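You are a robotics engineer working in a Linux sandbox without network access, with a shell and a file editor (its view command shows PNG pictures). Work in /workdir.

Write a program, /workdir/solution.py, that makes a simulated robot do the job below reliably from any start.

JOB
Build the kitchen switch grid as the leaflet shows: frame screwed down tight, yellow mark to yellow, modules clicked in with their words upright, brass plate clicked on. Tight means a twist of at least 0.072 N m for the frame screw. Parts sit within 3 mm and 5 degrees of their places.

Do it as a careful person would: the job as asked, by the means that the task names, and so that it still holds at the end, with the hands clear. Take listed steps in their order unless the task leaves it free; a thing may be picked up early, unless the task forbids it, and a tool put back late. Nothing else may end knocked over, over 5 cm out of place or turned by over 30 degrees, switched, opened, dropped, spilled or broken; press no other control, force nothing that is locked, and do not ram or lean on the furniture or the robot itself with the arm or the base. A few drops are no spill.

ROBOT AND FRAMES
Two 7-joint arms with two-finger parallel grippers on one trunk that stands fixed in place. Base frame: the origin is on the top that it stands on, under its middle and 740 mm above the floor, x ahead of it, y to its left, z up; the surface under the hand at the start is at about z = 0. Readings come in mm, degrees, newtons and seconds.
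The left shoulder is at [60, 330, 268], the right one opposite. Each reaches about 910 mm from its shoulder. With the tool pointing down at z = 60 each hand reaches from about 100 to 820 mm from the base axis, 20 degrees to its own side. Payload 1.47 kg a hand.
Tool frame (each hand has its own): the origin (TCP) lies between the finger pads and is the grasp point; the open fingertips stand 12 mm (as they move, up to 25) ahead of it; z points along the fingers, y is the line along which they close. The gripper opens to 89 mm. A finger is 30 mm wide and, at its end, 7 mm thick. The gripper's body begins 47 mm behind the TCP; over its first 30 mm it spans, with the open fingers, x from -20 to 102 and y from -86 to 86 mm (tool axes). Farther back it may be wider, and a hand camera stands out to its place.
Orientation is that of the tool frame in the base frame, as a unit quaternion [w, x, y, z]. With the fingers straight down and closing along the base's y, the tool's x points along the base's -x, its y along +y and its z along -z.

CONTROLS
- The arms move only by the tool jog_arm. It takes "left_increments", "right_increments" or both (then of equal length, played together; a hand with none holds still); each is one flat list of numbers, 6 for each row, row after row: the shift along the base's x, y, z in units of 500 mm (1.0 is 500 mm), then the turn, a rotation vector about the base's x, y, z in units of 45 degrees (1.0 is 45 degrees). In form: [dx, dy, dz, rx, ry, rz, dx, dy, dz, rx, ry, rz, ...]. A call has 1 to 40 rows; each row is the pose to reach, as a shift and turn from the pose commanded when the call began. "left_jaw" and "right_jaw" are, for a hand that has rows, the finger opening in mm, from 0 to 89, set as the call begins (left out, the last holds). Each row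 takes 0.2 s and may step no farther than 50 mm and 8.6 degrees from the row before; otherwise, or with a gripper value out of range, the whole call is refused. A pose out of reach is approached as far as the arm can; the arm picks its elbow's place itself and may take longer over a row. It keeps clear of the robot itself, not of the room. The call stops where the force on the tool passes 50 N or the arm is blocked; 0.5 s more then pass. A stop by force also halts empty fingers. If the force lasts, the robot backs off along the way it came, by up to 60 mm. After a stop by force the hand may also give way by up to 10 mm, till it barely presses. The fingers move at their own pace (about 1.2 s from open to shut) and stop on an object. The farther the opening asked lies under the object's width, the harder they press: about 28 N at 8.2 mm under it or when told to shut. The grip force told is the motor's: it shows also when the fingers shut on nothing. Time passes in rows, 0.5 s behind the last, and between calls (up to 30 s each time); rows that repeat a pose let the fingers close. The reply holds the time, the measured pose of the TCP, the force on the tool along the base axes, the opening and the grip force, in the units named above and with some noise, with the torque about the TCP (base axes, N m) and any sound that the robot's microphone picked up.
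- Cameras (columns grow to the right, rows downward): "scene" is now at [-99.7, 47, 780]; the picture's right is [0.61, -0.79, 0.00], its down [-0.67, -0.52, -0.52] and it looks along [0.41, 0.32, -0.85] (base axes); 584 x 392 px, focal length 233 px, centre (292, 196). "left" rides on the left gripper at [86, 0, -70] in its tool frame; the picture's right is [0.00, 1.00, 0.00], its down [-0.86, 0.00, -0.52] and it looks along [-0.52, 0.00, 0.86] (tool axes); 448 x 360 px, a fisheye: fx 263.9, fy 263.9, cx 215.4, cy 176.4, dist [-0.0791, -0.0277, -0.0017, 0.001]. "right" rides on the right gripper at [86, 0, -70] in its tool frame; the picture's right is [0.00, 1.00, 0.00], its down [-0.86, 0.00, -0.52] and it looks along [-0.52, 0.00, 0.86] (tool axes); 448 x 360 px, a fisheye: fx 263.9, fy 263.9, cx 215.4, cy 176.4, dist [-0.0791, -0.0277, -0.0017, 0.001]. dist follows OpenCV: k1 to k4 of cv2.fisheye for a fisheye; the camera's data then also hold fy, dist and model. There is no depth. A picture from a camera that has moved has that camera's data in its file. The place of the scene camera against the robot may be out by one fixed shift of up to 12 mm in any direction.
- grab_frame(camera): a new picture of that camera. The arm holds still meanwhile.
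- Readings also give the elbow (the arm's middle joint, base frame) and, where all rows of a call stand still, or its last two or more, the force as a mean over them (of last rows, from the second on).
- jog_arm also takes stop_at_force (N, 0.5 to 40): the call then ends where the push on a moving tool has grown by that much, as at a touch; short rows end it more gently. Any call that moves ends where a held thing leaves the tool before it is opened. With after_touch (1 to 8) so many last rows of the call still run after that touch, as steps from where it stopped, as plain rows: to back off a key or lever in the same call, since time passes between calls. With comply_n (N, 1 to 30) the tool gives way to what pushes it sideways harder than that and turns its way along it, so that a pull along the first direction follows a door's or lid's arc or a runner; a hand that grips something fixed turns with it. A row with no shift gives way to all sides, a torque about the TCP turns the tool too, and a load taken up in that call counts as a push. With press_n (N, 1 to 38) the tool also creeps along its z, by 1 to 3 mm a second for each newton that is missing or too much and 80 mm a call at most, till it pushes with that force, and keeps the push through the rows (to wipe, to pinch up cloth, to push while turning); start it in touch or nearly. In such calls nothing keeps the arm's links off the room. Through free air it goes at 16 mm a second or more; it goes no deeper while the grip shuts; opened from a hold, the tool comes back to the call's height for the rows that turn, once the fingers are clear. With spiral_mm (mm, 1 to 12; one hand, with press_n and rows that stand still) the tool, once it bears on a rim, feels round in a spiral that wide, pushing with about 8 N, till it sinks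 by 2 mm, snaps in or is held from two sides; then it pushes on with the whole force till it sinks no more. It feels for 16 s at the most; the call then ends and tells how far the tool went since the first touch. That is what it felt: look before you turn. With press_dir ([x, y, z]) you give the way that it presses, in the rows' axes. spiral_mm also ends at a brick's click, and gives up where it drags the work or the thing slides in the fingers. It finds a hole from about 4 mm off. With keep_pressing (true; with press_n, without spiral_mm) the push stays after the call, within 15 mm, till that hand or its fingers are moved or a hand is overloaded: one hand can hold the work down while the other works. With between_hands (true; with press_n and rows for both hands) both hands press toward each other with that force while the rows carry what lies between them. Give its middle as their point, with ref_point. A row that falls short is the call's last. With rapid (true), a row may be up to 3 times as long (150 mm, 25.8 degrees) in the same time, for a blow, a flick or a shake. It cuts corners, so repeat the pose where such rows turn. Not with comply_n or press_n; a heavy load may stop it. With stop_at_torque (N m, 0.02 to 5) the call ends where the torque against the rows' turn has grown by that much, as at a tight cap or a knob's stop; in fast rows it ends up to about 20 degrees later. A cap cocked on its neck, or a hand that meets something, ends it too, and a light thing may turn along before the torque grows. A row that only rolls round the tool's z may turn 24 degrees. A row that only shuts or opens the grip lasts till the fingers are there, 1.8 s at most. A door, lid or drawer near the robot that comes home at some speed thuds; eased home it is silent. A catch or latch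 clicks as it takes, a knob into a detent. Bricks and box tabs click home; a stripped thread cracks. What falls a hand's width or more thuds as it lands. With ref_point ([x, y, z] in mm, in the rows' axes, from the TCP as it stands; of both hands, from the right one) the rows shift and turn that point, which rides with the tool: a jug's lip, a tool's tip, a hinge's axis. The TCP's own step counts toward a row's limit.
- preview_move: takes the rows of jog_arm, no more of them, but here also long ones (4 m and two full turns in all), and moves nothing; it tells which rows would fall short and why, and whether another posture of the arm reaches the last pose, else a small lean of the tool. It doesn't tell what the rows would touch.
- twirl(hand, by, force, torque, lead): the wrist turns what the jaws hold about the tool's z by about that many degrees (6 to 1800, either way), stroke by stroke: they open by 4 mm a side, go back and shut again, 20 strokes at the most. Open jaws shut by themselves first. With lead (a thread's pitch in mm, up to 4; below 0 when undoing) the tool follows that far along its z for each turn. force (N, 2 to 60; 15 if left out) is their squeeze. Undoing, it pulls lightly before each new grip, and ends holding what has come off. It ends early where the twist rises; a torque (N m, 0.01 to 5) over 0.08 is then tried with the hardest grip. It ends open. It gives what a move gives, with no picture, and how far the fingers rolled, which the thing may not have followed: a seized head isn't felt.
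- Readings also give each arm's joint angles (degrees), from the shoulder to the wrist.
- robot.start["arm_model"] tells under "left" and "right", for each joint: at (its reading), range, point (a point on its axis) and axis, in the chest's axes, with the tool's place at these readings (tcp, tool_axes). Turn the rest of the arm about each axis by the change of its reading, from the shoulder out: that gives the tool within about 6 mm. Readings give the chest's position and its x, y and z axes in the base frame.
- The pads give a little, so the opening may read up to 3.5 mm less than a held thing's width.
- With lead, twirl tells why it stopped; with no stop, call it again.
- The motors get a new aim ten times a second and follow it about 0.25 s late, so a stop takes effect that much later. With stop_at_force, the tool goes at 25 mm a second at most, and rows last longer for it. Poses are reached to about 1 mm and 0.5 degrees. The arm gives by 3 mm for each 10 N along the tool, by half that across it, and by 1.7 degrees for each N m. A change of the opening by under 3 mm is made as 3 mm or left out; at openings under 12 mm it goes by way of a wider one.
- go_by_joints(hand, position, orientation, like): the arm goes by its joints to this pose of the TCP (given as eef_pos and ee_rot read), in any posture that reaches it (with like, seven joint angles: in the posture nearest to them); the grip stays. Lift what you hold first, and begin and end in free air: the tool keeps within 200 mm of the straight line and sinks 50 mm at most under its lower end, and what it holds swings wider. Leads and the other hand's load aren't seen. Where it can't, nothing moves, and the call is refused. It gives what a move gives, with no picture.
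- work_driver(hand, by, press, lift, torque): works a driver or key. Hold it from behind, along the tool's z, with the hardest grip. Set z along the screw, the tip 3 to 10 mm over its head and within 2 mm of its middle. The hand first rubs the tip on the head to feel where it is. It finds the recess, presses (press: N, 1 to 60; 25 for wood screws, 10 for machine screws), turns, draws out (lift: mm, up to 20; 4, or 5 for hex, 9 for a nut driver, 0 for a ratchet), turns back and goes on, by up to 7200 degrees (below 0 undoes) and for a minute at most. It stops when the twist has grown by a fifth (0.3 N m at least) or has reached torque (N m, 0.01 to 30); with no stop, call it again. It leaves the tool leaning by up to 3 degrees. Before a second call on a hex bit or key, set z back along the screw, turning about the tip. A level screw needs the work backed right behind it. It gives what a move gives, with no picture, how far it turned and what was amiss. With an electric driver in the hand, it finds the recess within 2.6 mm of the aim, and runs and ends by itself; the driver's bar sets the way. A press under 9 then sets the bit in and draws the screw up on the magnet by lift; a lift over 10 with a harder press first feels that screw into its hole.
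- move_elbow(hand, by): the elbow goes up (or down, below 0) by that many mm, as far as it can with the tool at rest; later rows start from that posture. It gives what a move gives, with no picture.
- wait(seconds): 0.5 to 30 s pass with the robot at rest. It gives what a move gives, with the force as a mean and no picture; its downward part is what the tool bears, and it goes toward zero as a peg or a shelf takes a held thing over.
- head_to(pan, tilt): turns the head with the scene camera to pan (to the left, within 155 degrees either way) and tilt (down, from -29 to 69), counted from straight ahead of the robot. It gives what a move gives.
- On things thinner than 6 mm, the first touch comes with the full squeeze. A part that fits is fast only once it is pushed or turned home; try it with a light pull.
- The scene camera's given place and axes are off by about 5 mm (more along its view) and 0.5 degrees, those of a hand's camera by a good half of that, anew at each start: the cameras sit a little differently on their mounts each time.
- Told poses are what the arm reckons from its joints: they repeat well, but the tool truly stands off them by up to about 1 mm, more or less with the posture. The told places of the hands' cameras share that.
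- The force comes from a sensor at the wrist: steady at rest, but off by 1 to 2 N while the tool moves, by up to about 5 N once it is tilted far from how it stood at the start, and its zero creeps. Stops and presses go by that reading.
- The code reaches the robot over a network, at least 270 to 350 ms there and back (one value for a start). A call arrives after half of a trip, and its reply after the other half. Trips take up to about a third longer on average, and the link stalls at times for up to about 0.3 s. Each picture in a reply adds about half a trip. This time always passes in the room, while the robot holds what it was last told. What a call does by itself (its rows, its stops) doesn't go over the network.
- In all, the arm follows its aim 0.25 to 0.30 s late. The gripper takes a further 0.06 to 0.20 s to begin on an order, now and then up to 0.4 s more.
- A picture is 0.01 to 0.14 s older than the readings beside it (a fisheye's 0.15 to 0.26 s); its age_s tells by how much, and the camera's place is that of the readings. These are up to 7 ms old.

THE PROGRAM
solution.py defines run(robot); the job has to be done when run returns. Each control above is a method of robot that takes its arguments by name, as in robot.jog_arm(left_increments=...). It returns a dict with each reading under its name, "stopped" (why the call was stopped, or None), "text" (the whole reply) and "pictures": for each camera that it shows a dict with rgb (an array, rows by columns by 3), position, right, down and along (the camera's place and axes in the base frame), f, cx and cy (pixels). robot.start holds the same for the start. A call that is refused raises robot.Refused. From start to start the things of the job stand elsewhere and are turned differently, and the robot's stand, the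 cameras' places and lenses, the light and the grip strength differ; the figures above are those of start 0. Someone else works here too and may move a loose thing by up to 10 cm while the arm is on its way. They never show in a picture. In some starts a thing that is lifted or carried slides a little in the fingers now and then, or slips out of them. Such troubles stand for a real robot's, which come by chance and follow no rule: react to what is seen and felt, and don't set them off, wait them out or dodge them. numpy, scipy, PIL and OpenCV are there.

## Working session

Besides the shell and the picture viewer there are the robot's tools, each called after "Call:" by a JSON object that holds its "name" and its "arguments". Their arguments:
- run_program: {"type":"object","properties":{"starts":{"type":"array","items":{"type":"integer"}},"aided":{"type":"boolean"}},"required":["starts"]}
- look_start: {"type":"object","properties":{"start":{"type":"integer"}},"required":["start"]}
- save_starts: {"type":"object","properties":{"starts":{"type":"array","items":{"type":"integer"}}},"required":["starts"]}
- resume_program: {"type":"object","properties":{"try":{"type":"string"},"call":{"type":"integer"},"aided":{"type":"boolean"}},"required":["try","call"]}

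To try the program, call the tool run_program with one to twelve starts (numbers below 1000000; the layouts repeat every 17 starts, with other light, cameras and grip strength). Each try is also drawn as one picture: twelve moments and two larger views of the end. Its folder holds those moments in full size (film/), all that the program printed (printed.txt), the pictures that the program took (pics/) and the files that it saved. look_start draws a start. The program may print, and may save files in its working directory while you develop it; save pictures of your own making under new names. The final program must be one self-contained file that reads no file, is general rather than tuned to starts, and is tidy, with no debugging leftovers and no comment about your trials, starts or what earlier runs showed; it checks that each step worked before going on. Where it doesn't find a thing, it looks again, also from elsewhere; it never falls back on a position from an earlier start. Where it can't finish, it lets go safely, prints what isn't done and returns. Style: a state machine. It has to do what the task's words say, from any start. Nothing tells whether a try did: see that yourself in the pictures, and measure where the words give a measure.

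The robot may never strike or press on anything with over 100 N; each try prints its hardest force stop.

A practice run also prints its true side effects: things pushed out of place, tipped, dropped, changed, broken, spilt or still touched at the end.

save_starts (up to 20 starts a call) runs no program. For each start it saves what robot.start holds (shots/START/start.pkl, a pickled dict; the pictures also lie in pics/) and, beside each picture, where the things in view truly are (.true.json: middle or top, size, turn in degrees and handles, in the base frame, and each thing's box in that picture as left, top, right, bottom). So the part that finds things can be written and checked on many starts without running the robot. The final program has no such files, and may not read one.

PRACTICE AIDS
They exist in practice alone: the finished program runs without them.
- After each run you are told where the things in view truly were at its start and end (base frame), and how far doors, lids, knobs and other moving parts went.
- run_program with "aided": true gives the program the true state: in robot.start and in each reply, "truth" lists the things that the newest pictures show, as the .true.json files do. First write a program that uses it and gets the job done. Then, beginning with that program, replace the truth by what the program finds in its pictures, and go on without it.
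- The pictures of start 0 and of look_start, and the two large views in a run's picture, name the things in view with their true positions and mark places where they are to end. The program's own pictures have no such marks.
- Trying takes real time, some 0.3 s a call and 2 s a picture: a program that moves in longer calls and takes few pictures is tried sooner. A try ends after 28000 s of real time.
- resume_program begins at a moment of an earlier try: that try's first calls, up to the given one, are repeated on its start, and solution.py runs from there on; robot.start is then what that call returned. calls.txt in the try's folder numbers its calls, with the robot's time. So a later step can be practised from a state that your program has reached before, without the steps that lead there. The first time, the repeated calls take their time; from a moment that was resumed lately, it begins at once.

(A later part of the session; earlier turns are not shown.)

```bash
cd /workdir && cat src/s40_things.py
```

```text
# ---------------------------------------------------------------- the things of the job

@dataclass(eq=False)
class Grip:
    tool: np.ndarray    # the tool's pose in the thing's frame
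    width: float
    opening: float
    use: str            # 'fit' the thing from this grip, 'pass' it to the other hand, or only 'shift' it
    cost: float = 0.0


@dataclass(eq=False)
class Rest:
    """A way of lying on the table."""
    pose: np.ndarray    # at yaw 0
    period: int         # of its yaw
    grips: list


@dataclass(eq=False)
class Kind:
    """A sort of thing; its z axis points up when it is fitted or used."""
    shape: Shape
    bulk: list          # boxes that hold it
    holds: list         # grips to fit it from
    rests: list         # the usual one first
    spot: float         # radius of its patch of colour
    middle: float       # z of that patch
    level: float        # height at which the patch shows best on a map
    sure: float         # likeness that proves it in a close picture
    girths: tuple = ()  # ranges of widths at which the fingers hold it well enough to shift it
    slack: float = 2.0  # by how much a planned grip's width may be off
    falls: tuple = ()   # orientations in which it may lean on something

    @property
    def size(self):
        return np.abs(np.array(self.bulk) - (0, 0, self.middle)).max()


@dataclass(eq=False)
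class Thing:
    name: str
    kind: Kind
    colour: tuple
    seat: tuple = None              # its place on the frame
    boss: tuple = None              # how the tint of a module's rocker, lens or carrier differs from its face
    pose: np.ndarray = None         # where it lies or sits, if that is known
    rest: Rest = None
    last: np.ndarray = None         # the point where it was seen or held last
    home: np.ndarray = None         # where it was first picked up
    hand: str = None
    grip: Grip = None
    in_hand: np.ndarray = None      # its pose in the tool's frame
    misses: int = 0                 # troubles since a hand took it
    tries: tuple = ()               # the places where the hands have gone for it in vain
    failed: tuple = ()              # the (hand, grip, place) of grips that have not worked
    done: bool = False

    def tries_at(self, point):
        return sum(np.linalg.norm((place - point)[:2]) < 25 for place in self.tries)

    def doubted(self, point):
        """Whether two picks, a rake and one more pick have failed there: what shows may be something else."""
        return self.tries_at(point) in (4, 7, 10)


def lying(tilt, height, roll=0):
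    """Pose of a thing on its side, its z axis along x and rising by tilt."""
    return shift(z=height) @ turn(Y, 90 - tilt) @ turn(Z, roll)


def both_ways(tips, width, opening, use, cost=0.0):
    """The two grips, half a turn apart, that have the fingertips at this pose."""
    return [Grip(tips @ turn(Z, yaw) @ shift(z=-finger_reach(width)), width, opening, use, cost + yaw / 90)
            for yaw in (0, 180)]


def pinches(rest, use, width, openings, floor, leans, behind=None, across=None, yaw=0, cost=0):
    """Grips from above whose fingers end 'floor' over the table and lean along yaw.

    They stay behind an edge (x, height), or close across a point (x, height).
    """
    grips = []
    for lean, (rank, opening) in itertools.product(leans, enumerate(openings)):
        c, s = np.cos(np.radians(lean)), np.sin(np.radians(lean))
        z = floor + 12 * abs(s)
        if behind:
            x, out = behind[0], -15 * c if lean >= 0 else ((behind[1] - z) * s - 15) / c
        else:
            x, out = across[0], ((across[1] - z) * s + np.clip(30 * s, -9, 9)) / c
        tips = inverse(rest) @ flat(x, 0, yaw) @ down((out, 0, z), 0, lean)
        grips += both_ways(tips, width, opening, use, cost + abs(lean) / (5 if lean > 0 else 3) + 8 * rank)
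    return grips


def end_on(z, width, opening, yaws):
    """Grips along the thing's z axis, from above, with the fingertips at z."""
    return [grip for yaw in yaws for grip in both_ways(down((0, 0, z), yaw), width, opening, 'fit')]


def through_windows(depth, width, opening):
    """Grips with a finger in each outer window of a row, upright or rolled for a longer reach."""
    return [grip for y in (-31, 31) for roll in (0, -10, 10)
            for grip in both_ways(down((0, y, -depth), 90) @ turn(X, roll), width, opening, 'fit', abs(roll))]


def windows(half_x, half_y, z, seats=tuple(itertools.product((-31, 0, 31), (-31, 31)))):
    return [line for x, y in seats for line in outline(x - half_x, x + half_x, y - half_y, y + half_y, z)]


def square_wall(inner, outer, z0, z1):
    bands = (-outer, -inner), (inner, outer)
    return [((a, -outer, z0), (b, outer, z1)) for a, b in bands] + [((-outer, a, z0), (outer, b, z1)) for a, b in bands]


def mirrored(lines):
    return [(np.multiply(a, flip), np.multiply(b, flip)) for a, b in lines for flip in ((1, 1, 1), (1, -1, 1))]


LEANS = (0, 15, -15, 30, -30, 45, -45)
STEEP = 0.24       # sine of the least slope of a driver that sticks in something
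LEVEL = freedoms(5, 5, 0, 0, 0, 5)


def module_kind():
    """Origin under the flange, z out of the face, y to the top of its word."""
    bulk = [slab(10.5, 18, -22, 0), slab(13, 21, 0, 2.7), slab(11.25, 16, 2.7, 12.5)]
    holds = end_on(3.5, 32, 46, (0,))
    broad, narrow, face_down = lying(6.5, 13, 180), lying(7.8, 20.8, 90), shift(z=14.5) @ turn(X, 180)
    on_face = pinches(face_down, 'pass', 36, (52,), 18, LEANS[3:], across=(0, 28)) \
        + pinches(face_down, 'shift', 21, (38,), 18, LEANS, across=(0, 28), yaw=90) \
        + pinches(face_down, 'shift', 36, (52, 44), 18, LEANS[:3], across=(0, 28), cost=10)
    rests = [Rest(broad, 360, pinches(broad, 'pass', 36, (52, 44), 2, LEANS[:-1], behind=(-4, 26))
                  + pinches(broad, 'shift', 38, (54, 46), 3, LEANS, across=(-3, 13), yaw=90)
                  + pinches(broad, 'shift', 42, (56, 49), 6, LEANS, across=(3, 16))
                  + pinches(broad, 'shift', 42, (56,), 21.5, LEANS[:1], across=(0, 24), cost=30)),
             Rest(narrow, 360, pinches(narrow, 'pass', 21, (38, 30), 8, LEANS[:-1], behind=(-5.5, 42))
                  + pinches(narrow, 'shift', 38, (54,), 12, LEANS, across=(-3, 24), yaw=90)),
             Rest(shift(z=22), 180, holds + pinches(shift(z=22), 'shift', 26, (42,), 12, LEANS, across=(0, 24), yaw=90)),
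             Rest(face_down, 180, on_face), Rest(face_down @ turn(X, -8), 360, on_face)]    # the last: on its rocker
    return Kind(Shape(4, box_lines(bulk), solids=bulk), bulk + [((-8, -5, 12), (8, 14, 16))], holds, rests,
                13, -4, 22, 0.3, ((19, 47),))


def screw_kind():
    """Origin under the head."""
    side = lying(7, 4.5)
    grips = pinches(side, 'pass', 4, (16, 12), 0.3, (0, -15), behind=(-6.5, 9)) \
        + pinches(side, 'shift', 4, (12,), 0.3, LEANS[:3], behind=(-14, 3), cost=5) \
        + pinches(side, 'shift', 4, (20,), 0.3, LEANS[:1], across=(12, 4.5), cost=5)
    for yaw, opening in ((0, 20), (30, 28), (-30, 28), (60, 36), (-60, 36), (90, 36)):
        middle = pinches(side, 'shift', 4, (opening,), 0.3, LEANS, across=(-8, 3), yaw=yaw, cost=abs(yaw) / 10)
        grips += middle + [replace(grip, tool=grip.tool @ shift(aside), cost=grip.cost + abs(aside) / 2)
                           for grip in middle[:2] for aside in (-13, -8, 8, 13)]
    shape = Shape(2, rings=[(0, 0, 0, 4.5), (0, 0, 4, 4.2), (0, 0, -20, 1.8)], rods=[(-20, 0, 2), (0, 4, 4.5)])
    return Kind(shape, [slab(2, 2, -20, 0), slab(4.5, 4.5, 0, 4)], end_on(-2, 8.8, 22, (0,)),
                [Rest(side, 360, grips)], 5, -8, 3.3, 0.5, ((2, 11), (20, 26)))


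def driver_kind():
    """Origin at the tip."""
    side = lying(4.3, 3.3)
    shape = Shape(5, rings=[(0, 0, 1, 1.6), (0, 0, 100, 11), (0, 0, 124, 13.3), (0, 0, 188, 16.8), (0, 0, 203, 11)],
                  rods=[(0, 100, 2.75), (100, 124, 13.5), (124, 145, 14.4), (145, 188, 16.6), (188, 200, 16)])
    grips = pinches(side, 'pass', 31, (55, 44), 3, LEANS[:-1], behind=(146, 30))
    for x in (150, 175):
        grips += pinches(side, 'shift', 31, (55, 42), 5, LEANS[:5], across=(x, 16), cost=10)
    falls = [turn(Z, yaw) @ lying(tilt, 0) for tilt in range(-45, 46, 15) for yaw in range(0, 360, 6)]
    return Kind(shape, [slab(3, 3, 0, 100), slab(14, 14, 100, 140), slab(17, 17, 140, 204)],
                end_on(154, 32.3, 55, (0,)), [Rest(side, 360, grips)], 17, 156, 22, 0.35, ((24, 36),), 3.5, falls)


def panel_kind(lines, rings, thickness, height, holds):
    """The frame or the plate; origin in the middle of the top face.  It lies on a rest or on the table."""
    tilts = [pose()] + [turn(turn(Z, way)[:3, 0], tilt) for tilt in (16, 32, 48) for way in range(0, 360, 45)]
    return Kind(Shape(8, outline(-73, 73, -73, 73, 0) + lines, rings), [slab(73, 73, -thickness, 0)], holds,
                [Rest(shift(z=z), 180, holds) for z in (height, thickness)], 55, 0, 22, 0.4,
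                falls=[tilt @ turn(Z, yaw) for tilt in tilts for yaw in range(0, 180, 10)])


SCREW_HOLES = [(x, 0, 0, 2.5) for x in (-56, 56)]
MODULE, SCREW, DRIVER = module_kind(), screw_kind(), driver_kind()
FRAME = panel_kind(windows(10.8, 18.3, 0), SCREW_HOLES, 12, 34, through_windows(8, 40, 50))
PLATE = panel_kind(windows(12, 16.5, 0), [], 9, 31, through_windows(7, 38, 48))
PANELS = FRAME, PLATE
BLOCK = Kind(Shape(6, box_lines([slab(40, 22, -20, 0)]), solids=[slab(40, 22, -20, 0)]),
             [slab(40, 22, -20, 0)], [], [Rest(shift(z=20), 180, [])], 22, 0, 22, 0.4)

FRAME_HEIGHT = 62.0     # of its top face, seated on the box
BOX_MARK, FRAME_MARK = (0, 92, 18), (0, 61, 0)
BOX_BODY = [slab(69, 69, 18, 50)] + square_wall(66, 69, 50, 58.6)
BOARD = (-120, -100, -40), (120, 110, 18)
BOLTS = [((x - 7, y - 7, 18), (x + 7, y + 7, 26)) for x in (-104, 104) for y in (-83, 93)]
BATTENS = square_wall(43, 57, 0, 22)
FLOORS = ('box', 'block', 'frame', 'frame rest', 'brass plate', 'brass plate rest')    # what a thing may fall on
BOX = Shape(8, outline(-69, 69, -69, 69, 58.6) + outline(-66, 66, -66, 66, 58.6)
            + outline(-119.6, 119.6, -99.6, 109.6, 18) + outline(-35, 35, 75, 103.3, 18.3)[1:]
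            + outline(48, 62, -8, 8, 50)[::2] + outline(-48, -62, -8, 8, 50)[::2],
            [(x, 0, 50, 2) for x in (-56, 56)], solids=BOX_BODY)
LEAFLET_SLOPE = turn(X, 60)
LEAFLET = Shape(10, [apply(LEAFLET_SLOPE, line) for line in outline(-213, 213, 0, 305, 0)])
OPEN_FINGERS = Shape(3, mirrored([((-14.4, 44.4, -20), (-14.4, 44.4, 5)), ((-10, 44.4, 9.8), (9, 44.4, 9.8)),
                                  ((15, 52, -4), (15, 52, 7)), ((15, 47, 9.8), (15, 50.5, 9.8))]))

# Colours against the bare table, in log units: brightness, red less green, green less blue; and their spread.
GREY, BRASS = ((-0.11, -0.09, -0.18), (0.3, 0.06, 0.08)), ((0.1, 0.07, 0.35), (0.6, 0.08, 0.16))
RED, ORANGE = ((-0.35, 0.75, -0.09), (0.45, 0.35, 0.16)), ((-0.1, 0.36, 0.57), (0.4, 0.12, 0.3))
BLACK, WHITE = ((-0.65, -0.06, -0.16), (0.35, 0.08, 0.1)), ((0.44, -0.07, -0.14), (0.3, 0.06, 0.08))
BEIGE, WOOD = ((0.33, -0.01, 0.02), (0.2, 0.05, 0.07)), ((-0.15, 0.18, 0.18), (0.2, 0.06, 0.07))
ROCKER, LENS, CARRIER = (6, 0, 0), (0, 4, -4), (-6, 0, 0)      # lighter, redder, darker


def leaflet_steps():
    """The things in the order in which the leaflet uses them."""
    return [Thing('frame', FRAME, GREY, (0, 0, 0)),
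            Thing('left screw', SCREW, None, (-56, 0, 0)),
            Thing('right screw', SCREW, None, (56, 0, 0)),
            Thing('screwdriver', DRIVER, BLACK, (0, 0, 0)),
            Thing('oven switch', MODULE, RED, (-31, 31, 0), ROCKER),
            Thing('hob switch', MODULE, BLACK, (0, 31, 0), ROCKER),
            Thing('fridge switch', MODULE, WHITE, (31, 31, 0), ROCKER),
            Thing('neon', MODULE, ORANGE, (-31, -31, 0), LENS),
            Thing('middle fuse', MODULE, BEIGE, (0, -31, 0), CARRIER),
            Thing('right fuse', MODULE, BEIGE, (31, -31, 0), CARRIER),
            Thing('brass plate', PLATE, BRASS, (0, 0, 9))]


def filling(boxes):
    """Balls (x, y, z, radius) that roughly fill some boxes."""
    balls = []
    for low, high in boxes:
        middle, half = np.add(low, high) / 2, np.subtract(high, low) / 2
        radius = max(half.min(), half.max() / 6)
        grid = [np.linspace(-h, h, 1 + int(np.ceil(h / radius))) for h in np.maximum(half - radius, 0)]
        balls += [(*(middle + p), radius) for p in itertools.product(*grid)]
    return np.array(balls)
```

```bash
cd /workdir && cat src/s50_bench.py
```

```text
# ---------------------------------------------------------------- finding and measuring things

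def tint(log_rgb):
    return log_rgb @ np.array([(1 / 3, 1, 0), (1 / 3, -1, 1), (1 / 3, 0, -1)], np.float32)


def closeness(log_rgb, colour):
    return np.exp(-(((tint(log_rgb) - colour[0]) / colour[1]) ** 2).sum(-1)).astype(np.float32)


def best_views(views, point, count):
    """The nearest views that show the point."""
    showing = [view for view in views if view.sees(point[None])[0]]
    return sorted(showing, key=lambda view: np.linalg.norm(view.eye - point))[:count]


def yellowness(views, T, point):
    """How much yellower a thing is at a point than at the opposite one: above 0 at its yellow mark."""
    yellow = []
    for side in (T, T @ turn(Z, 180)):
        spots = apply(side, [np.add(point, (x, y, 0)) for x in range(-26, 27, 4) for y in (-3, 0, 3)])
        tones = [np.log(sample(view.image, view.project(spots[view.sees(spots)])))
                 for view in best_views(views, apply(side, point), 3)]
        yellow.append(np.median(tint(np.concatenate(tones))[:, 2]) if tones else None)
    return 0.0 if None in yellow else yellow[0] - yellow[1]


def word_below(module, view, T):
    """Above 0 if a module's word is upright: the print is then at the lower end and the boss at the upper."""
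    def patch(xs, ys):
        return sample(view.image, view.project(apply(T, [[(x, y, 12.5) for x in xs] for y in ys])))

    ink, boss = [], []
    raised = span(-3, 3, 0.5) - 1.5 * np.sign(apply(inverse(T), view.eye)[0])
    for end in (-1, 1):
        row = patch(span(-7, 7, 0.35), end * span(9.5, 12.5, 0.5)).mean((0, 2))
        ink.append(np.median(np.abs(2 * row[3:-3] - row[6:] - row[:-6])) + 0.05)
        boss.append(np.median(tint(np.log(patch(raised, end * span(5.5, 7, 0.5)))), (0, 1)))
    return np.log(ink[0] / ink[1]) + (boss[1] - boss[0]) @ module.boss


def screw_likeness(table, yaws):
    """For each yaw, how well a lying screw fits each place of a map: it is bluer than wood, and its head glints."""
    usual = cv2.medianBlur(np.uint8(np.clip(128 + 100 * table.colour, 0, 255)), int(17 / table.cell) | 1)
    detail = table.colour - (np.float32(usual) - 128) / 100
    light, blue = detail.mean(2), np.maximum(detail[..., 2] - detail[..., 0], 0)
    steel = np.tanh(np.hypot(blue / 0.13, np.maximum(light / 0.8, -light / 1.3)))
    glint = np.tanh(np.maximum(light, 0) / 0.5) * np.tanh(blue / 0.05)
    xs = table.cell * span(-(25 // table.cell), 25 // table.cell, 1)
    grid = np.dstack(np.meshgrid(xs, xs)) @ table.axes[:, :2].T
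    likes = []
    for yaw in yaws:
        along, across, _ = turn(Z, yaw)[:3, :3].T
        x, y, head = grid @ along, grid @ across, np.linalg.norm(grid - 10.2 * along - 4.2 * table.slant, axis=2)
        body = np.maximum(3.8 - head, 2 - np.hypot(x - np.clip(x, -10, 8), y))
        window = np.hypot((x - 1) / 25, y / 10) < 1
        window = window / window.sum()
        match = spread = norm = 0
        for seen, depth, weight in ((steel, body, 1), (glint, 2.6 - head, 0.5)):
            wanted = np.tanh(depth / (0.8 + table.cell / 2))
            wanted -= (wanted * window).sum()
            match += weight * cv2.filter2D(seen, -1, wanted * window)
            spread += weight * (cv2.filter2D(seen ** 2, -1, window) - cv2.filter2D(seen, -1, window) ** 2)
            norm += weight * (wanted ** 2 * window).sum()
        if table.cell < 1:    # from close by, what does not glint anywhere is rather a shadow
            match *= 0.6 + 0.4 * np.tanh(cv2.dilate(glint, np.uint8(body > 0)) / 0.1)
        likes.append(np.float32(match / np.sqrt(norm * (spread + 0.02))))
    return np.array(likes)


def lying_poses(kind, views, point, radius, floors):
    """How a thing may lie whose patch of colour is near the point, as (likeness, pose, rest)."""
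    results = []
    for floor, (rank, rest) in itertools.product(floors, enumerate(kind.rests)):
        middle = apply(rest.pose, (0, 0, kind.middle))
        poses = [flat(*point[:2], yaw, floor) @ shift(-middle[0], -middle[1]) @ rest.pose
                 for yaw in range(0, rest.period, 4 if kind.size > 60 else 12)]
        like, T = search(kind.shape, views, poses, radius, 3, freedoms(4, 4, 0.3, 0, 0, 6, axes=rest.pose[:3, :3].T))
        results.append((like - 0.06 * (rank > 0), T, rest))
        leaning = fit(kind.shape, views, T, freedoms(5, 5, 8, 6, 6, 6), (8, 6, 4, 3, 2, 1.5))
        if np.hypot(*turn_between(T, leaning)[:2]) > 4:
            results.append((likeness(kind.shape, views, leaning)[0] - 0.06 * (rank > 0) - 0.12, leaning, rest))
    return results


def eye_on(point, distance, yaw, tilt):
    """The tool pose from which the hand's camera looks at a point."""
    T = down((0, 0, 0), yaw, tilt)
    return pose(point - apply(T @ CAMERA, (0, 0, distance))) @ T


class Bench:
    """What is known about the table and the things on it, and the ways to look at them."""

    def __init__(self, rig, things):
        self.rig, self.room, self.things = rig, rig.room, things
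        self.box = self.leaflet = self.frame = None
        for hand in HANDS:
            self.room.put(hand + ' foot', pose(rig.arms[hand].foot),
                          [slab(66, 36, 0, 24), slab(36, 66, 0, 24), slab(55, 55, 0, 24), ((-100, -25, 0), (0, 25, 50))])
        self.room.put('post', pose(), [slab(42, 42, 0, 40)])

    def snap(self, camera):
        return View(self.rig, camera, self.rig.call('grab_frame', camera=camera)['pictures'][camera])

    def look(self, point, distance, tilt=-28, yaws=(0, 60, -60, 110, -110, 180), hands=None):
        """A list with one picture of the point, or an empty one if no hand gets there."""
        for hand in hands or self.rig.nearer_first(point):
            try:
                self.rig.reach(hand, [[eye_on(point, distance, yaw, tilt)] for yaw in yaws], 89, gap=25)
            except Refusal:
                continue
            if self.rig.width(hand) < 80:
                self.rig.jaws(hand, 89)
            return [self.snap(hand)]
        return []

    # -- the fixed things

    def set_box(self, T):
        self.box = flat(*T[:2, 3], heading(T[:3, 0]), np.clip(T[2, 3], -1, 1))
        self.room.put('box', self.box, [BOARD] + BOX_BODY)
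        self.room.put('bolts', self.box, BOLTS)

    def set_leaflet(self, T):
        self.leaflet = T
        self.room.put('leaflet', T @ LEAFLET_SLOPE, [((-220, -5, -120), (220, 315, 5))])
        wall = max(apply(inverse(self.box), T[:3, 3])[1] + 235, 420)
        self.room.put('wall', self.box, [((-1500, wall, 0), (1500, wall + 400, 1500))])

    def spot_box(self, view):
        """Find the box and the leaflet behind it in a picture of the head camera."""
        along = view.pose[:3, 2]
        middle = view.eye - along * view.eye[2] / along[2]
        like, T = search(BOX, [view], [flat(*middle[:2], yaw) for yaw in range(0, 360, 10)], 200, 8,
                         freedoms(8, 8, 5, 0, 0, 5), 8)
        if like < 0.36:
            return False
        self.set_box(T)
        poses = [self.box @ flat(130, 200, yaw) for yaw in range(-12, 13, 3)]
        like, T = search(LEAFLET, [view], poses, 150, 10, freedoms(10, 10, 0, 0, 0, 3))
        self.set_leaflet(T)
        return like > 0.2

    def calibrate(self, views):
        """Find how the hand cameras sit on their mounts, from pictures of the box and the open fingers."""
        def place(x):
            for hand, twist in zip(HANDS, x[4:].reshape(2, 6)):
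                self.rig.mounts[hand] = nudge(twist * (2, 2, 3, 0.2, 0.2, 0.2))
            return [box @ nudge(x[:4] @ freedoms(10, 10, 0.4, 0, 0, 3))] * len(views) \
                + [view.tools[view.camera] for view in views]

        def fingers(*_):
            return OPEN_FINGERS.marks[:, :3], OPEN_FINGERS.marks[:, 3:]

        near = best_views(views, apply(self.box, (0, 0, 40)), 6)
        box = search(BOX, near, [flat(*self.box[:2, 3], heading(self.box[:3, 0]) + yaw) for yaw in (0, 180)],
                     24, 4, LEVEL)[1]
        if yellowness(views, box, BOX_MARK) < 0:
            box = box @ turn(Z, 180)
        box = adjust([(view, BOX.edges) for view in views] + [(view, fingers) for view in views],
                     place, 16, (14, 10, 6, 4, 2.5, 1.5, 1.5))[0]
        if likeness(BOX, near, box)[0] < 0.5:
            raise Trouble('the box does not show where it was expected')
        self.set_box(box)

    # -- the loose things

    def lay(self, thing, T, rest=None):
        thing.pose, thing.rest, thing.last = T, rest, apply(T, (0, 0, thing.kind.middle))
        self.room.put(thing.name, T, thing.kind.bulk)
        if thing.kind in PANELS and thing.home is None and T[2, 3] > 25:
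            self.room.put(thing.name + ' rest', flat(*T[:2, 3], heading(T[:3, 0])), BATTENS)

    def forget(self, thing):
        thing.pose = None
        self.room.drop(thing.name)

    def sweep(self, offset=0):
        """Pictures of the whole table; an offset gives others than the first time."""
        views = []
        for column, x in enumerate((-290, -80, 130, 340)):
            for y in (-210, -30, 150)[::1 if column % 2 else -1]:
                point = apply(self.box, (x + offset, y - abs(offset) / 2, 0))
                views += self.look(point, 310, yaws=np.array([0, 60, -60, 110, -110, 180]) + offset)
        return views

    def chart(self, views, level, floors=(), around=None):
        T, size = (self.box @ shift(50, -30), (540, 350)) if around is None else (shift(*around[:2]), (170, 170))
        return TableMap(views, self.room, floors, T @ shift(z=level), *size, 1.5 if level < 5 else 3)

    @staticmethod
    def floors(thing):
        return [name for name in FLOORS if not name.startswith(thing.name)]

    def vacant(self, thing, table):
        """Where on a map a thing may lie; the bare table is likelier than the top of something."""
        gaps = [self.room.distance(table.points + (height - thing.kind.level) * Z, (thing.name + ' rest',))
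                for height in (3, thing.kind.level)]
        return (np.min(gaps, 0) > 2) * (table.weight > 0.02) * np.where(table.floor, 0.85, 1)

    def lying_screws(self, thing, tables, step, where=1):
        """The places where a screw shows best on some maps of one patch, as (likeness, pose, rest)."""
        table, rest, yaws = tables[-1], SCREW.rests[0], range(0, 360, step)
        likes = np.mean([screw_likeness(each, yaws) for each in tables], 0)
        middle = apply(rest.pose, (0, 0, SCREW.middle))
        return [(like, flat(*table.points[i][:2], yaws[likes[:, i[0], i[1]].argmax()], table.floor[i])
                 @ shift(-middle[0]) @ rest.pose, rest)
                for like, i in table.peaks(likes.max(0) * self.vacant(thing, table) * where, 6, 20)]

    def settle(self, thing, views, point, radius):
        """How a thing lies near a point, on the table or on whatever else is there; gives (likeness, pose, rest)."""
        kind = thing.kind
        if kind is SCREW:
            tables = [TableMap([view], self.room, FLOORS, shift(*point[:2], SCREW.level), 36, 36, 0.75) for view in views]
            return self.lying_screws(thing, tables, 5, np.linalg.norm((tables[0].points - point)[..., :2], axis=2) < 16)[0]
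        around = point + kind.spot * np.array([0 * X, X, -X, Y, -Y])
        floors = [self.room.height(around, names) for names in (self.floors(thing), ['box'])]
        sight = (views[0].eye - point) / (views[0].eye - point)[2]
        results = [(*self.weigh(thing, like, T, sight), rest)
                   for like, T, rest in lying_poses(kind, views, point, radius, np.unique(np.round(floors)))]
        if kind.falls and thing.home is not None and max(result[0] for result in results) < kind.sure + 0.25:
            like, T = search(kind.shape, views, self.propped(thing, point, sight), max(radius, 20), 5,
                             freedoms(5, 5, 10, 8, 8, 5), 16, wider=(10, 8, 6))
            results.append((*self.weigh(thing, like - 0.08, T, sight), kind.rests[-1]))
        return max(results, key=lambda result: result[0])

    def weigh(self, thing, like, T, sight):
        """Raise a pose out of the table along the line of sight; doubt it in the board or on another of its kind."""
        sunk = max(0.0, -apply(T, thing.kind.shape.marks[:, :3])[:, 2].min())
        T = pose(sunk * sight) @ T
        in_board = apply(inverse(self.box) @ T, thing.kind.shape.marks[:, :3])
        in_board = np.minimum(in_board - BOARD[0], BOARD[1] - in_board).min(1).max()
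        taken = any(other is not thing and other.kind is thing.kind and other.pose is not None
                    and np.linalg.norm(other.last - apply(T, (0, 0, thing.kind.middle))) < 18 for other in self.things)
        return like * (not taken) * np.interp(max(sunk / 3, in_board), (3, 12), (1, 0)), T

    def propped(self, thing, point, sight):
        """The poses of a large thing that has fallen onto or against something and shows at the point."""
        kind, poses = thing.kind, []
        hull = [p for low, high in kind.bulk
                for p in itertools.product(*(np.linspace(a, b, 2 + int(b - a) // 16) for a, b in zip(low, high)))]
        for fall in kind.falls:
            T = pose(point) @ fall @ shift(z=-kind.middle)
            points = apply(T, hull)
            lifts = [(self.room.height(points, self.floors(thing) + self.built()) - points[:, 2]).max()]
            if kind is DRIVER and T[2, 2] > STEEP:
                lifts.append(23 - T[2, 3])    # its tip stands in the box, through a window
            poses += [pose(lift * sight) @ T for lift in lifts]
        return poses

    def candidates(self, thing, views, table):
        """Likely poses of a thing, the best first, as (score, pose, rest)."""
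        kind, found = thing.kind, []
        if kind is SCREW:
            return [entry for entry in self.lying_screws(thing, [table], 15) if entry[0] > 0.6 * kind.sure]
        alike, size = closeness(table.colour, thing.colour) * self.vacant(thing, table), kind.spot / table.cell
        peaks = table.peaks(blur(alike, 0.6 * size) - blur(alike, 1.8 * size), 4, 2.5 * kind.spot + 10)
        for merit, i in peaks:
            near = best_views(views, table.points[i], 3)
            if near and merit > max(0.1, 0.35 * peaks[0][0]):
                like, T, rest = self.settle(thing, near, table.points[i], max(7, 0.8 * kind.spot))
                if kind is FRAME and yellowness(views, T, FRAME_MARK) < 0:
                    T = T @ turn(Z, 180)
                if like > 0.5 * kind.sure:
                    found.append((merit * min(like, 2 * kind.sure), T, rest))
        return sorted(found, key=lambda entry: -entry[0])

    def survey(self, views):
        """Note where all things lie, the large and the plainly coloured ones first."""
        self.set_leaflet(search(LEAFLET, best_views(views, apply(self.leaflet, (0, 10, 15)), 5) or views,
                                [self.leaflet], 20, 5, freedoms(5, 5, 0, 0, 0, 1))[1])
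        tables = {}
        for thing in sorted(self.things + [Thing('block', BLOCK, WOOD)],
                            key=lambda thing: (-thing.kind.spot, thing.colour in (WHITE, BEIGE))):
            level = thing.kind.level
            if level not in tables:
                tables[level] = self.chart(views, level)
            for _, T, rest in self.candidates(thing, views, tables[level])[:1]:
                self.lay(thing, T, rest)

    def confirm(self, thing, views, strict=True):
        """Measure a lying thing anew from close by; tells whether it is still about there."""
        before = thing.pose
        self.forget(thing)
        like, T, rest = self.settle(thing, views, thing.last, 9) if views else (0, None, None)
        if like < thing.kind.sure * (1 if strict else 0.7):
            return False
        if rest.period == 180 and apart(T, before)[1] > 90:
            T = T @ turn(Z, 180)
        if thing.kind is FRAME and yellowness(views, T, FRAME_MARK) < -0.2:
            T = T @ turn(Z, 180)
        self.lay(thing, T, rest)
        return True

    def find(self, thing):
        """Look for a thing: around where it was last, from two sides, then twice over the whole table.

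        What shows at a doubted place is passed over till the last look.
        """
        searches = [(None, 0), (None, 70)]
        if thing.last is not None and not thing.doubted(thing.last):
            searches = [(thing.last * (1, 1, 0), 0), (thing.last * (1, 1, 0), 120)] + searches
        for count, (around, offset) in enumerate(searches, 1):
            views = self.sweep(offset) if around is None else \
                self.look(around, 300, yaws=np.array([0, 60, -60, 110, -110, 180]) + offset)
            table = self.chart(views, thing.kind.level, self.floors(thing), around)
            found = [(apply(T, (0, 0, thing.kind.middle)), T, rest) for _, T, rest in self.candidates(thing, views, table)]
            for middle, T, rest in [entry for entry in found if count == len(searches) or not thing.doubted(entry[0])][:3]:
                self.lay(thing, T, rest)
                distance = min(240, 130 + 1.5 * thing.kind.size)
                if self.confirm(thing, self.look(middle, distance, -10) or self.look(middle, 260, 0)):
                    return
        raise Trouble(f'the {thing.name} is nowhere to be seen')

    def see_seated(self, thing, hand):
        """Check from above that the frame or the plate is at its seat; gives its pose."""
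        seat = self.seats(thing.kind, thing.seat)[0]
        for look in (lambda: [self.snap(hand)], lambda: self.look(seat[:3, 3], 240, -10, (90, -90, 45, -45))):
            views = look()
            T = fit(thing.kind.shape, views, seat, freedoms(2, 2, 1, 1, 1, 1), (6, 3, 2, 1.5)) if views else seat
            if likeness(thing.kind.shape, views, T)[0] > thing.kind.sure and np.less(apart(T, seat), (3.5, 2)).all():
                return flat(*T[:2, 3], heading(T[:3, 0]), seat[2, 3])
        raise Trouble(f'the {thing.name} does not sit in its place')

    # -- held things

    def built(self):
        """The names of what belongs to the assembly."""
        return ['box', 'bolts'] + [thing.name for thing in self.things if thing.pose is not None and thing.rest is None]

    def seats(self, kind, seat):
        """The poses in which a thing of this kind is at its seat."""
        base = self.box @ shift(z=FRAME_HEIGHT) if self.frame is None else self.frame
        yaws = {FRAME: (0,), MODULE: (0,), PLATE: (0, 180)}.get(kind, range(0, 360, 30))
        return [base @ flat(*seat[:2], yaw, seat[2]) for yaw in yaws]

    def assembly(self):
        """The edges of what has been built so far, and their pose."""
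        if self.frame is None:
            return BOX, self.box
        modules = [thing for thing in self.things if thing.kind is MODULE]
        solids = [(np.add(low, thing.seat), np.add(high, thing.seat))
                  for thing in modules if thing.done for low, high in MODULE.bulk[1:3]]
        lines = outline(-73, 73, -73, 73, 0) + box_lines(solids) \
            + windows(10.8, 18.3, 0, [thing.seat[:2] for thing in modules if not thing.done])
        holes = [(*thing.seat, 2.5) for thing in self.things if thing.kind is SCREW and not thing.done]
        return Shape(4, lines, holes, solids=solids), self.frame

    def measure_held(self, thing, views, over_assembly):
        """Measure how a thing lies in the hand, whose own picture comes first.

        Each arm's reckoning is a little off.  Gives, for each view, the pose that takes true places
        to the places as that arm reckons them; without the assembly to go by, the holder's count as true.
        """
        kind, tool = thing.kind, views[0].tools[thing.hand]
        pivot = tool @ shift(z=finger_reach(thing.grip.width) - 5)
        held = inverse(pivot) @ tool @ thing.in_hand
        shape, base = self.assembly()
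        free = freedoms(1.5, 0.3, 1.5, 1.5 if kind.spot > 30 else 0.4, 2, 0.4)

        def refine(slide):
            T = pivot @ nudge(slide) @ held
            sights = [(view, kind.shape.edges) for view in views]
            sights += [(view.hide(T, kind.bulk), shape.edges) for view in views if over_assembly]

            def errors(x):
                twists = x[6:].reshape(-1, 6) * (1, 1, 0.7, 0.1, 0.1, 0.25)
                return [pose(T[:3, 3]) @ nudge(twist * (over_assembly or i > 0)) @ pose(-T[:3, 3])
                        for i, twist in enumerate(twists)]

            def place(x):
                offs = errors(x)
                true = inverse(offs[0]) @ pivot @ nudge(slide + x[:6] @ free) @ held
                return [off @ true for off in offs] + [off @ base for off in offs if over_assembly]

            poses = adjust(sights, place, 6 + 6 * len(views), (4, 3, 2, 1.5, 1.5))
            return max(likeness(kind.shape, [view], T)[0] for view, T in zip(views, poses)) \
                + np.mean([likeness(kind.shape, [view], T)[0] for view, T in zip(views, poses)]), poses

        like, poses = refine(np.zeros(6))
        if kind is not SCREW or over_assembly and thing.misses:    # a screw is too small to be sought without need
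            pitches = span(-14, 14, 2) if kind.spot > 15 else span(-24, 24, 6)
            T = search(kind.shape, views, [pivot @ turn(Y, pitch) @ held for pitch in pitches], 9, 1.5,
                       freedoms(2, 1, 2, 0.5, 4, 0.5, axes=held[:3, :3].T), plane=(tool[:3, 0], tool[:3, 2]))[1]
            slid = inverse(pivot) @ T @ inverse(held)
            other = refine(np.array([slid[0, 3], 0, slid[2, 3], 0, turn_between(pose(), slid)[1], 0]))
            if other[0] > like + 0.2:
                like, poses = other
        if like < 0.5 * kind.sure and kind is not SCREW:
            raise Trouble(f'the {thing.name} does not show in the {thing.hand} hand')
        thing.in_hand = inverse(tool) @ poses[0]
        return [T @ inverse(base) for T in poses[len(views):]] if over_assembly else \
            [T @ inverse(poses[0]) for T in poses]
```

```bash
cd /workdir && cat src/s60_hands.py
```

```text
# ---------------------------------------------------------------- picking up, passing and putting down

RAKE = 60.0        # how far a thing that is hemmed in gets pushed
HOVER = 75.0       # how far back along the fingers a hand stands to look before it takes a thing
MEETINGS = [(x, y, z, yaw) for z in (150, 200, 260) for yaw in (0, 25, -25, 50, -50)
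            for x, y in ((280, 0), (360, 0), (300, 100), (300, -100), (220, 0), (190, 0), (240, 70), (240, -70))]


def approach(tool):
    return [tool @ shift(z=-back) for back in (HOVER, 25, 0)]


def pushes(point, level, push):
    """Runs of shut fingers that come down to a level at about this point and then make a level push."""
    tool, side = point * (1, 1, 0) + (level + finger_reach(0)) * Z, np.cross(Z, unit(push))
    starts = [down(tool + aside * side, heading(push) + yaw)
              for aside in (0, 5, -5, 10, -10, 13, -13) for yaw in (90, -90, 0, 180) if abs(aside) < 6 or yaw % 180]
    return [[shift(z=60) @ T, T, pose(push / 2) @ T, pose(push) @ T] for T in starts]


def hands_gap(tool, opening, other_tool, other_opening):
    """The gap between two hands; their bodies and cameras get a wider berth than their fingers."""
    (a, ra), (b, rb) = ((apply(T, balls[:, :3]), balls[:, 3] + 7 * (balls[:, 3] > 13))
                        for T, balls in ((tool, hand_balls(opening)), (other_tool, hand_balls(other_opening))))
    return ball_gap(a, ra, b, rb)


class Hands:
    """Plans and makes the grips that bring a thing from the table into the hand that fits it."""

    def __init__(self, rig, bench):
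        self.rig, self.bench = rig, bench

    # -- planning

    def options(self, thing, T, grips, hands=HANDS):
        """The grips that a hand can make on a thing at pose T, the easiest first: (hand, grip, postures)."""
        found = []
        for hand, opening in itertools.product(hands, sorted({grip.opening for grip in grips})):
            group = [grip for grip in grips if grip.opening == opening]
            runs, worths = self.rig.postures(hand, [approach(T @ grip.tool) for grip in group], opening,
                                             (thing.name, thing.name + ' rest'), gap=1.0, loaded=False)
            stretch = abs(np.linalg.norm(T[:3, 3] - self.rig.arms[hand].foot) - 380) / 100
            found += [(grip.cost + stretch + max(0, 14 - worth), hand, grip, run)
                      for grip, run, worth in zip(group, runs, worths) if worth > 0]
        return [entry[1:] for entry in sorted(found, key=lambda entry: entry[0])]

    def can_fit(self, thing, hand, grip):
        runs = [[shift(z=z) @ seat @ grip.tool for z in (80, -12)] for seat in self.bench.seats(thing.kind, thing.seat)]
        return self.rig.postures(hand, runs, grip.width, self.bench.built(), loaded=False)[1].max() > 0

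    def meeting(self, thing, giver, tool, width, takes):
        """How the other hand can take over from this grip: (its grip, the postures of both), or None."""
        rig, taker, balls = self.rig, OTHER[giver], filling(thing.kind.bulk)
        for take in takes:
            if min(hands_gap(tool, width, take.tool, opening) for opening in (take.width, take.opening)) < 0.5:
                continue
            up, across = -unit(tool[:3, 2] + take.tool[:3, 2]), unit(tool[:3, 2] - take.tool[:3, 2])
            level = turn(Z, 180 * (giver == 'left')) @ pose(axes=[np.cross(across, up), across, up]) \
                @ pose(-(tool[:3, 3] + take.tool[:3, 3]) / 2)
            poses, risks = [], []
            for x, y, z, yaw in MEETINGS:
                T = flat(x, y, yaw, z) @ level
                centres = apply(T, balls[:, :3])
                if (np.minimum(rig.room.distance(centres, (thing.name,)), centres[:, 2]) - balls[:, 3]).min() > 45:
                    poses.append(T)
                    below = np.array([x, y, 15.0])
                    risks.append(max(0, 50 - rig.room.distance(below, (thing.name,))) / 30 + z / 100
                                 + 12 * over_pit(self.bench.box, below))
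            gives, worth = rig.postures(giver, [approach(T @ tool)[::-2] for T in poses], width, gap=25, loaded=False)
            comes, more = rig.postures(taker, [approach(T @ take.tool)[::2] for T in poses], take.opening, gap=25)
            worth = np.minimum(np.minimum(worth, more), 12)
            for i in np.argsort(risks - worth, kind='stable')[:15]:    # low and over the bare table, if it may be
                if worth[i] > 0 and rig.arm_gap(taker, comes[i, 0], gives[i, 0], take.opening)[0] > SELF_GAP:
                    return take, gives[i], comes[i]
        return None

    def takes(self, thing, hand, use):
        """The grips by which this hand may take the thing over, to 'fit' it or to 'pass' it back to its place."""
        if use == 'pass':
            return [grip for _, grip, _ in self.options(thing, thing.home, thing.kind.rests[0].grips, (hand,))]
        return [grip for grip in thing.kind.holds if self.can_fit(thing, hand, grip)]

    def leads_on(self, thing, hand, grip):
        """Whether the job can go on from this grip without putting the thing down again."""
        if grip.use == 'fit':
            return self.can_fit(thing, hand, grip)
        return grip.use == 'pass' and (thing.done or bool(
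            self.meeting(thing, hand, grip.tool, grip.width, self.takes(thing, OTHER[hand], 'fit'))))

    def ranked(self, thing):
        """Grips on a lying thing, first the untried ones that lead on: (hand, grip, postures, whether it leads on)."""
        later, last = [], []
        for hand, grip, run in self.options(thing, thing.pose, thing.rest.grips):
            if any(tried[:2] == (hand, grip) and np.linalg.norm(tried[2] - thing.last) < 12 for tried in thing.failed):
                last.append((hand, grip, run, False))
            elif self.leads_on(thing, hand, grip):
                yield hand, grip, run, True
            else:
                later.append((hand, grip, run, False))
        yield from later + last

    def free_poses(self, thing, rest):
        """Poses on the bare table where there is room around the thing and both hands reach it."""
        points = apply(self.bench.box, list(itertools.product(span(-300, 400, 25), span(-240, 120, 24), [10])))
        feet = np.array([np.linalg.norm(points - arm.foot, axis=1) for arm in self.rig.arms.values()])
        merit = np.min([self.rig.room.distance(points, (thing.name,)) - thing.kind.size, (feet.min(0) - 200) / 1.5,
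                        (np.linalg.norm(points, axis=1) - 120) / 1.5, (700 - feet.max(0)) / 1.5], 0)
        merit[np.linalg.norm((points - thing.last)[:, :2], axis=1) < 30] = -999    # there it lay badly
        middle, poses = apply(rest.pose, (0, 0, thing.kind.middle)), []
        for _ in range(8):
            spot = points[merit.argmax()]
            merit[np.linalg.norm(points - spot, axis=1) < 45] = -999
            poses += [flat(*spot[:2], yaw) @ shift(-middle[0], -middle[1]) @ rest.pose
                      for yaw in (0, 45, -45, 90, -90, 135, -135, 180)]
        return poses

    # -- doing

    def hold(self, thing, hand, grip):
        thing.hand, thing.grip, thing.in_hand, thing.misses = hand, grip, inverse(grip.tool), 0
        balls = filling(thing.kind.bulk)
        self.rig.load[hand] = np.c_[apply(thing.in_hand, balls[:, :3]), balls[:, 3]]
        self.rig.pit[hand] = self.bench.box if thing.kind is SCREW else None
        self.bench.forget(thing)

    def holds(self, thing):
        return thing.hand is not None and self.rig.width(thing.hand) > max(2.0, thing.grip.width - 8)

    def check_hold(self, thing):
        if not self.holds(thing):
            raise Trouble(f'the {thing.name} has slipped out of the fingers')

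    def let_go(self, thing, opening=None):
        hand, thing.hand = thing.hand, None
        thing.last = apply(self.rig.tool(hand) @ thing.in_hand, (0, 0, thing.kind.middle))
        self.rig.load[hand] = self.rig.pit[hand] = None
        self.rig.jaws(hand, opening or thing.grip.opening)

    def withdraw(self, hand, by=HOVER):
        self.rig.move(hand, self.rig.tool(hand) @ shift(z=-by), 20)

    def close_on(self, thing, hand, grip, tries=1):
        """Shut the fingers; tells whether they hold the thing as planned, and not just somehow.

        Too wide or too narrow a hold tells that they are in too far or not far enough.
        """
        for left in reversed(range(tries)):
            width = self.rig.jaws(hand, 0)
            if abs(width - grip.width) < thing.kind.slack:
                return True
            if thing.hand is None and any(low < width < high for low, high in thing.kind.girths):
                return False
            self.rig.jaws(hand, grip.opening)
            if left:
                self.rig.touch(hand, self.rig.tool(hand) @ shift(z=2.5 * np.sign(grip.width - width)), 4)
        self.withdraw(hand)
        raise Trouble(f'the fingers close to {width:.1f} mm on the {thing.name}')

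    def hover(self, thing):
        """Bring a hand over a lying thing, ready for the best grip that it can get to."""
        for hand, grip, run, leads_on in itertools.islice(self.ranked(thing), 8):
            try:
                self.rig.travel(hand, run, grip.opening)
            except Refusal:
                continue
            self.rig.jaws(hand, grip.opening)
            if self.rig.allows(hand, thing.pose @ grip.tool):
                return hand, grip, leads_on
            thing.failed += ((hand, grip, thing.last),)
        raise HemmedIn(f'no hand gets at the {thing.name}')

    def pick(self, thing):
        rig, views = self.rig, []
        thing.tries += (thing.last,)
        for _ in range(4):
            hand, grip, leads_on = self.hover(thing)
            planned = thing.pose
            views = views * (thing.kind in (SCREW, DRIVER)) + [self.bench.snap(hand)]    # one view may mislead on these
            if not self.bench.confirm(thing, views, strict=thing.tries_at(thing.last) < 2):
                raise Trouble(f'the {thing.name} is not where it was')
            if grip in thing.rest.grips and np.less(apart(planned, thing.pose), (20, 20)).all() \
                    and self.options(thing, thing.pose, [grip], (hand,)):
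                break
        else:
            raise Trouble(f'the {thing.name} looks different each time')
        goal = thing.pose @ grip.tool
        thing.failed += ((hand, grip, thing.last),)
        if apart(planned, thing.pose)[0] > 3:
            rig.move(hand, goal @ shift(z=-HOVER))
        rig.move(hand, goal @ shift(z=-35))
        if thing.kind is SCREW:
            rig.touch(hand, goal @ shift(z=-8))
            rig.touch(hand, goal @ shift(z=3), 2, 1)
        else:
            rig.touch(hand, goal)
        if rig.over(hand, goal) > 4:
            self.withdraw(hand)
            raise Trouble(f'the fingers land on something at the {thing.name}')
        leads_on &= self.close_on(thing, hand, grip)
        thing.home = thing.pose if thing.home is None else thing.home
        thing.tries = thing.failed = ()
        axis = thing.pose[:3, 2]
        self.hold(thing, hand, grip if leads_on else replace(grip, use='shift', width=min(grip.width, rig.width(hand))))
        if thing.kind is DRIVER and axis[2] > STEEP:    # draw it out of where it may stick
            goal = pose(85 * axis) @ goal
            rig.move(hand, goal, 15)
        rig.move(hand, shift(z=25) @ goal @ shift(z=-45), 15)

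    def hand_over(self, thing):
        """Pass a thing that was picked up on to the hand that fits it, or back again."""
        rig, bench, giver, taker = self.rig, self.bench, thing.hand, OTHER[thing.hand]
        takes = self.takes(thing, taker, 'pass' if thing.grip.use == 'fit' else 'fit')
        plan = self.meeting(thing, giver, inverse(thing.in_hand), thing.grip.width, takes)
        if not plan:
            raise Askew(f'the hands cannot pass the {thing.name}')
        take, gives, comes = plan
        rig.jaws(taker, take.opening)
        rig.travel(giver, gives)
        rig.travel(taker, comes, together=True)
        self.check_hold(thing)
        T = bench.measure_held(thing, [bench.snap(giver), bench.snap(taker)], False)[1] @ rig.tool(giver) @ thing.in_hand
        if hands_gap(inverse(thing.in_hand), thing.grip.width, take.tool, take.width) < -1:
            raise Askew(f'the {thing.name} has slid in the fingers')
        goal = T @ take.tool
        rig.move(taker, goal @ shift(z=10 - HOVER))
        if rig.touch(taker, goal, 4, 4):
            rig.jog(taker, rig.tool(taker) @ shift(z=-2))
        if apart(goal, rig.tool(taker))[0] > 5:
            self.withdraw(taker)
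            raise Trouble(f'the fingers meet something at the {thing.name}')
        self.close_on(thing, taker, take, tries=3)
        self.let_go(thing)
        self.hold(thing, taker, take)
        self.withdraw(giver)

    def put_down(self, thing, poses, rest):
        """Set a held thing down at the first of these poses that the hand reaches, and look how it lies."""
        rig, hand = self.rig, thing.hand
        tools = [T @ inverse(thing.in_hand) for T in poses]
        i = rig.reach(hand, [[shift(z=25) @ T @ shift(z=-45), shift(z=15) @ T] for T in tools], thing.grip.opening,
                      (thing.name + ' rest',), gap=1.0)
        rig.move(hand, shift(z=15) @ tools[i])
        rig.touch(hand, shift(z=-6) @ tools[i], 2.5, 1.5)
        self.let_go(thing)
        self.bench.lay(thing, poses[i], rest)
        self.withdraw(hand)
        self.bench.confirm(thing, [self.bench.snap(hand)])

    def put_back(self, tool):
        """Lay a tool down where it was found, or a little beside that."""
        offsets = [(0, 0)] + [15 * turn(Z, yaw)[:2, 0] for yaw in range(0, 360, 45)]
        self.put_down(tool, [shift(*offset) @ tool.home for offset in offsets], tool.rest)

    def set_aside(self, thing):
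        """Put a held thing down where it is easy to take."""
        rest = thing.rest
        if thing.kind is DRIVER:
            if thing.grip.use == 'fit':
                self.hand_over(thing)
        elif thing.grip.use == 'fit' or thing.kind in PANELS:
            rest = Rest(shift(z=-np.min(thing.kind.bulk, (0, 1))[2]), 360, [])
        poses = self.free_poses(thing, rest)
        if thing.kind in PANELS:
            poses = [thing.home @ turn(Z, yaw) for yaw in range(0, 360, 90)] + poses
        self.put_down(thing, poses, rest)

    def rakes(self, thing, on_top):
        """For the freest ways out of where a thing lies: the runs of shut fingers from behind it or on top of it."""
        balls, room = filling(thing.kind.bulk), self.rig.room
        centres, radii = apply(thing.pose, balls[:, :3]), balls[:, 3]
        floor = room.height(thing.last, FLOORS)
        level = min((centres[:, 2] + radii).max(), thing.last[2] + 20) if on_top else floor + 1
        ways = np.array([(self.bench.box @ turn(Z, yaw))[:3, 0] for yaw in range(0, 360, 15)])
        paths = centres + np.outer(RAKE * span(0.2, 1, 0.2), ways).reshape(5, -1, 1, 3)
        gaps = (room.distance(paths, (thing.name,), floor + 3) - radii).min(2)
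        for i in np.argsort(-np.minimum(gaps, 30).sum(0), kind='stable')[:16]:
            if gaps[:, i].min() > -3:
                in_line = np.abs((centres - thing.last) @ np.cross(Z, ways[i])) < 15 + radii
                back = 0 if on_top else 19 + (radii - (centres - thing.last) @ ways[i])[in_line].max()
                yield pushes(thing.last - back * ways[i], level, (back + RAKE) * ways[i])

    def ready_to_push(self, thing, choices):
        """Bring shut fingers over the start of the first run that a hand can make; gives the hand, start and end."""
        rig = self.rig
        for runs, hand in ((runs, hand) for runs in choices for hand in rig.nearer_first(thing.last)):
            if rig.postures(hand, runs, 0, (thing.name,), gap=1.0)[1].max() > 0:
                rig.jaws(hand, 0)
                _, start, _, end = runs[rig.reach(hand, runs, 0, (thing.name,), gap=1.0)]
                rig.move(hand, shift(z=30) @ start)
                return hand, start, end
        raise Trouble(f'no hand can push the {thing.name}')

    def rake(self, thing):
        """Push or drag a small thing that the fingers cannot get round out into the open."""
        rig, on_top = self.rig, thing.tries_at(thing.last) >= 6
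        choices = itertools.chain(self.rakes(thing, on_top), self.rakes(thing, not on_top))
        hand, start, end = self.ready_to_push(thing, choices)
        rig.touch(hand, shift(z=-15) @ start, 2, 1.5)
        rig.jog(hand, shift(z=rig.over(hand, end)) @ end, 4, press_n=2, stop_at_force=10)
        rig.ease(hand)
        self.withdraw(hand, 60)

    def push_off(self, panel):
        """Push a leaning panel by its raised edge till it slides off what it leans on."""
        way = unit(panel.pose[:3, 2] * (1, 1, 0))
        back = 19 + ((panel.last - apply(panel.pose, panel.kind.shape.marks[:, :3])) @ way).max()
        level = self.rig.room.height(panel.last - np.outer(span(0, back, 1), way), self.bench.floors(panel)).max()
        hand, start, end = self.ready_to_push(panel, [pushes(panel.last - back * way, level + 1.5, 38 * way)])
        if not self.rig.touch(hand, start):
            self.rig.touch(hand, end, 12)
        self.withdraw(hand, 60)
```

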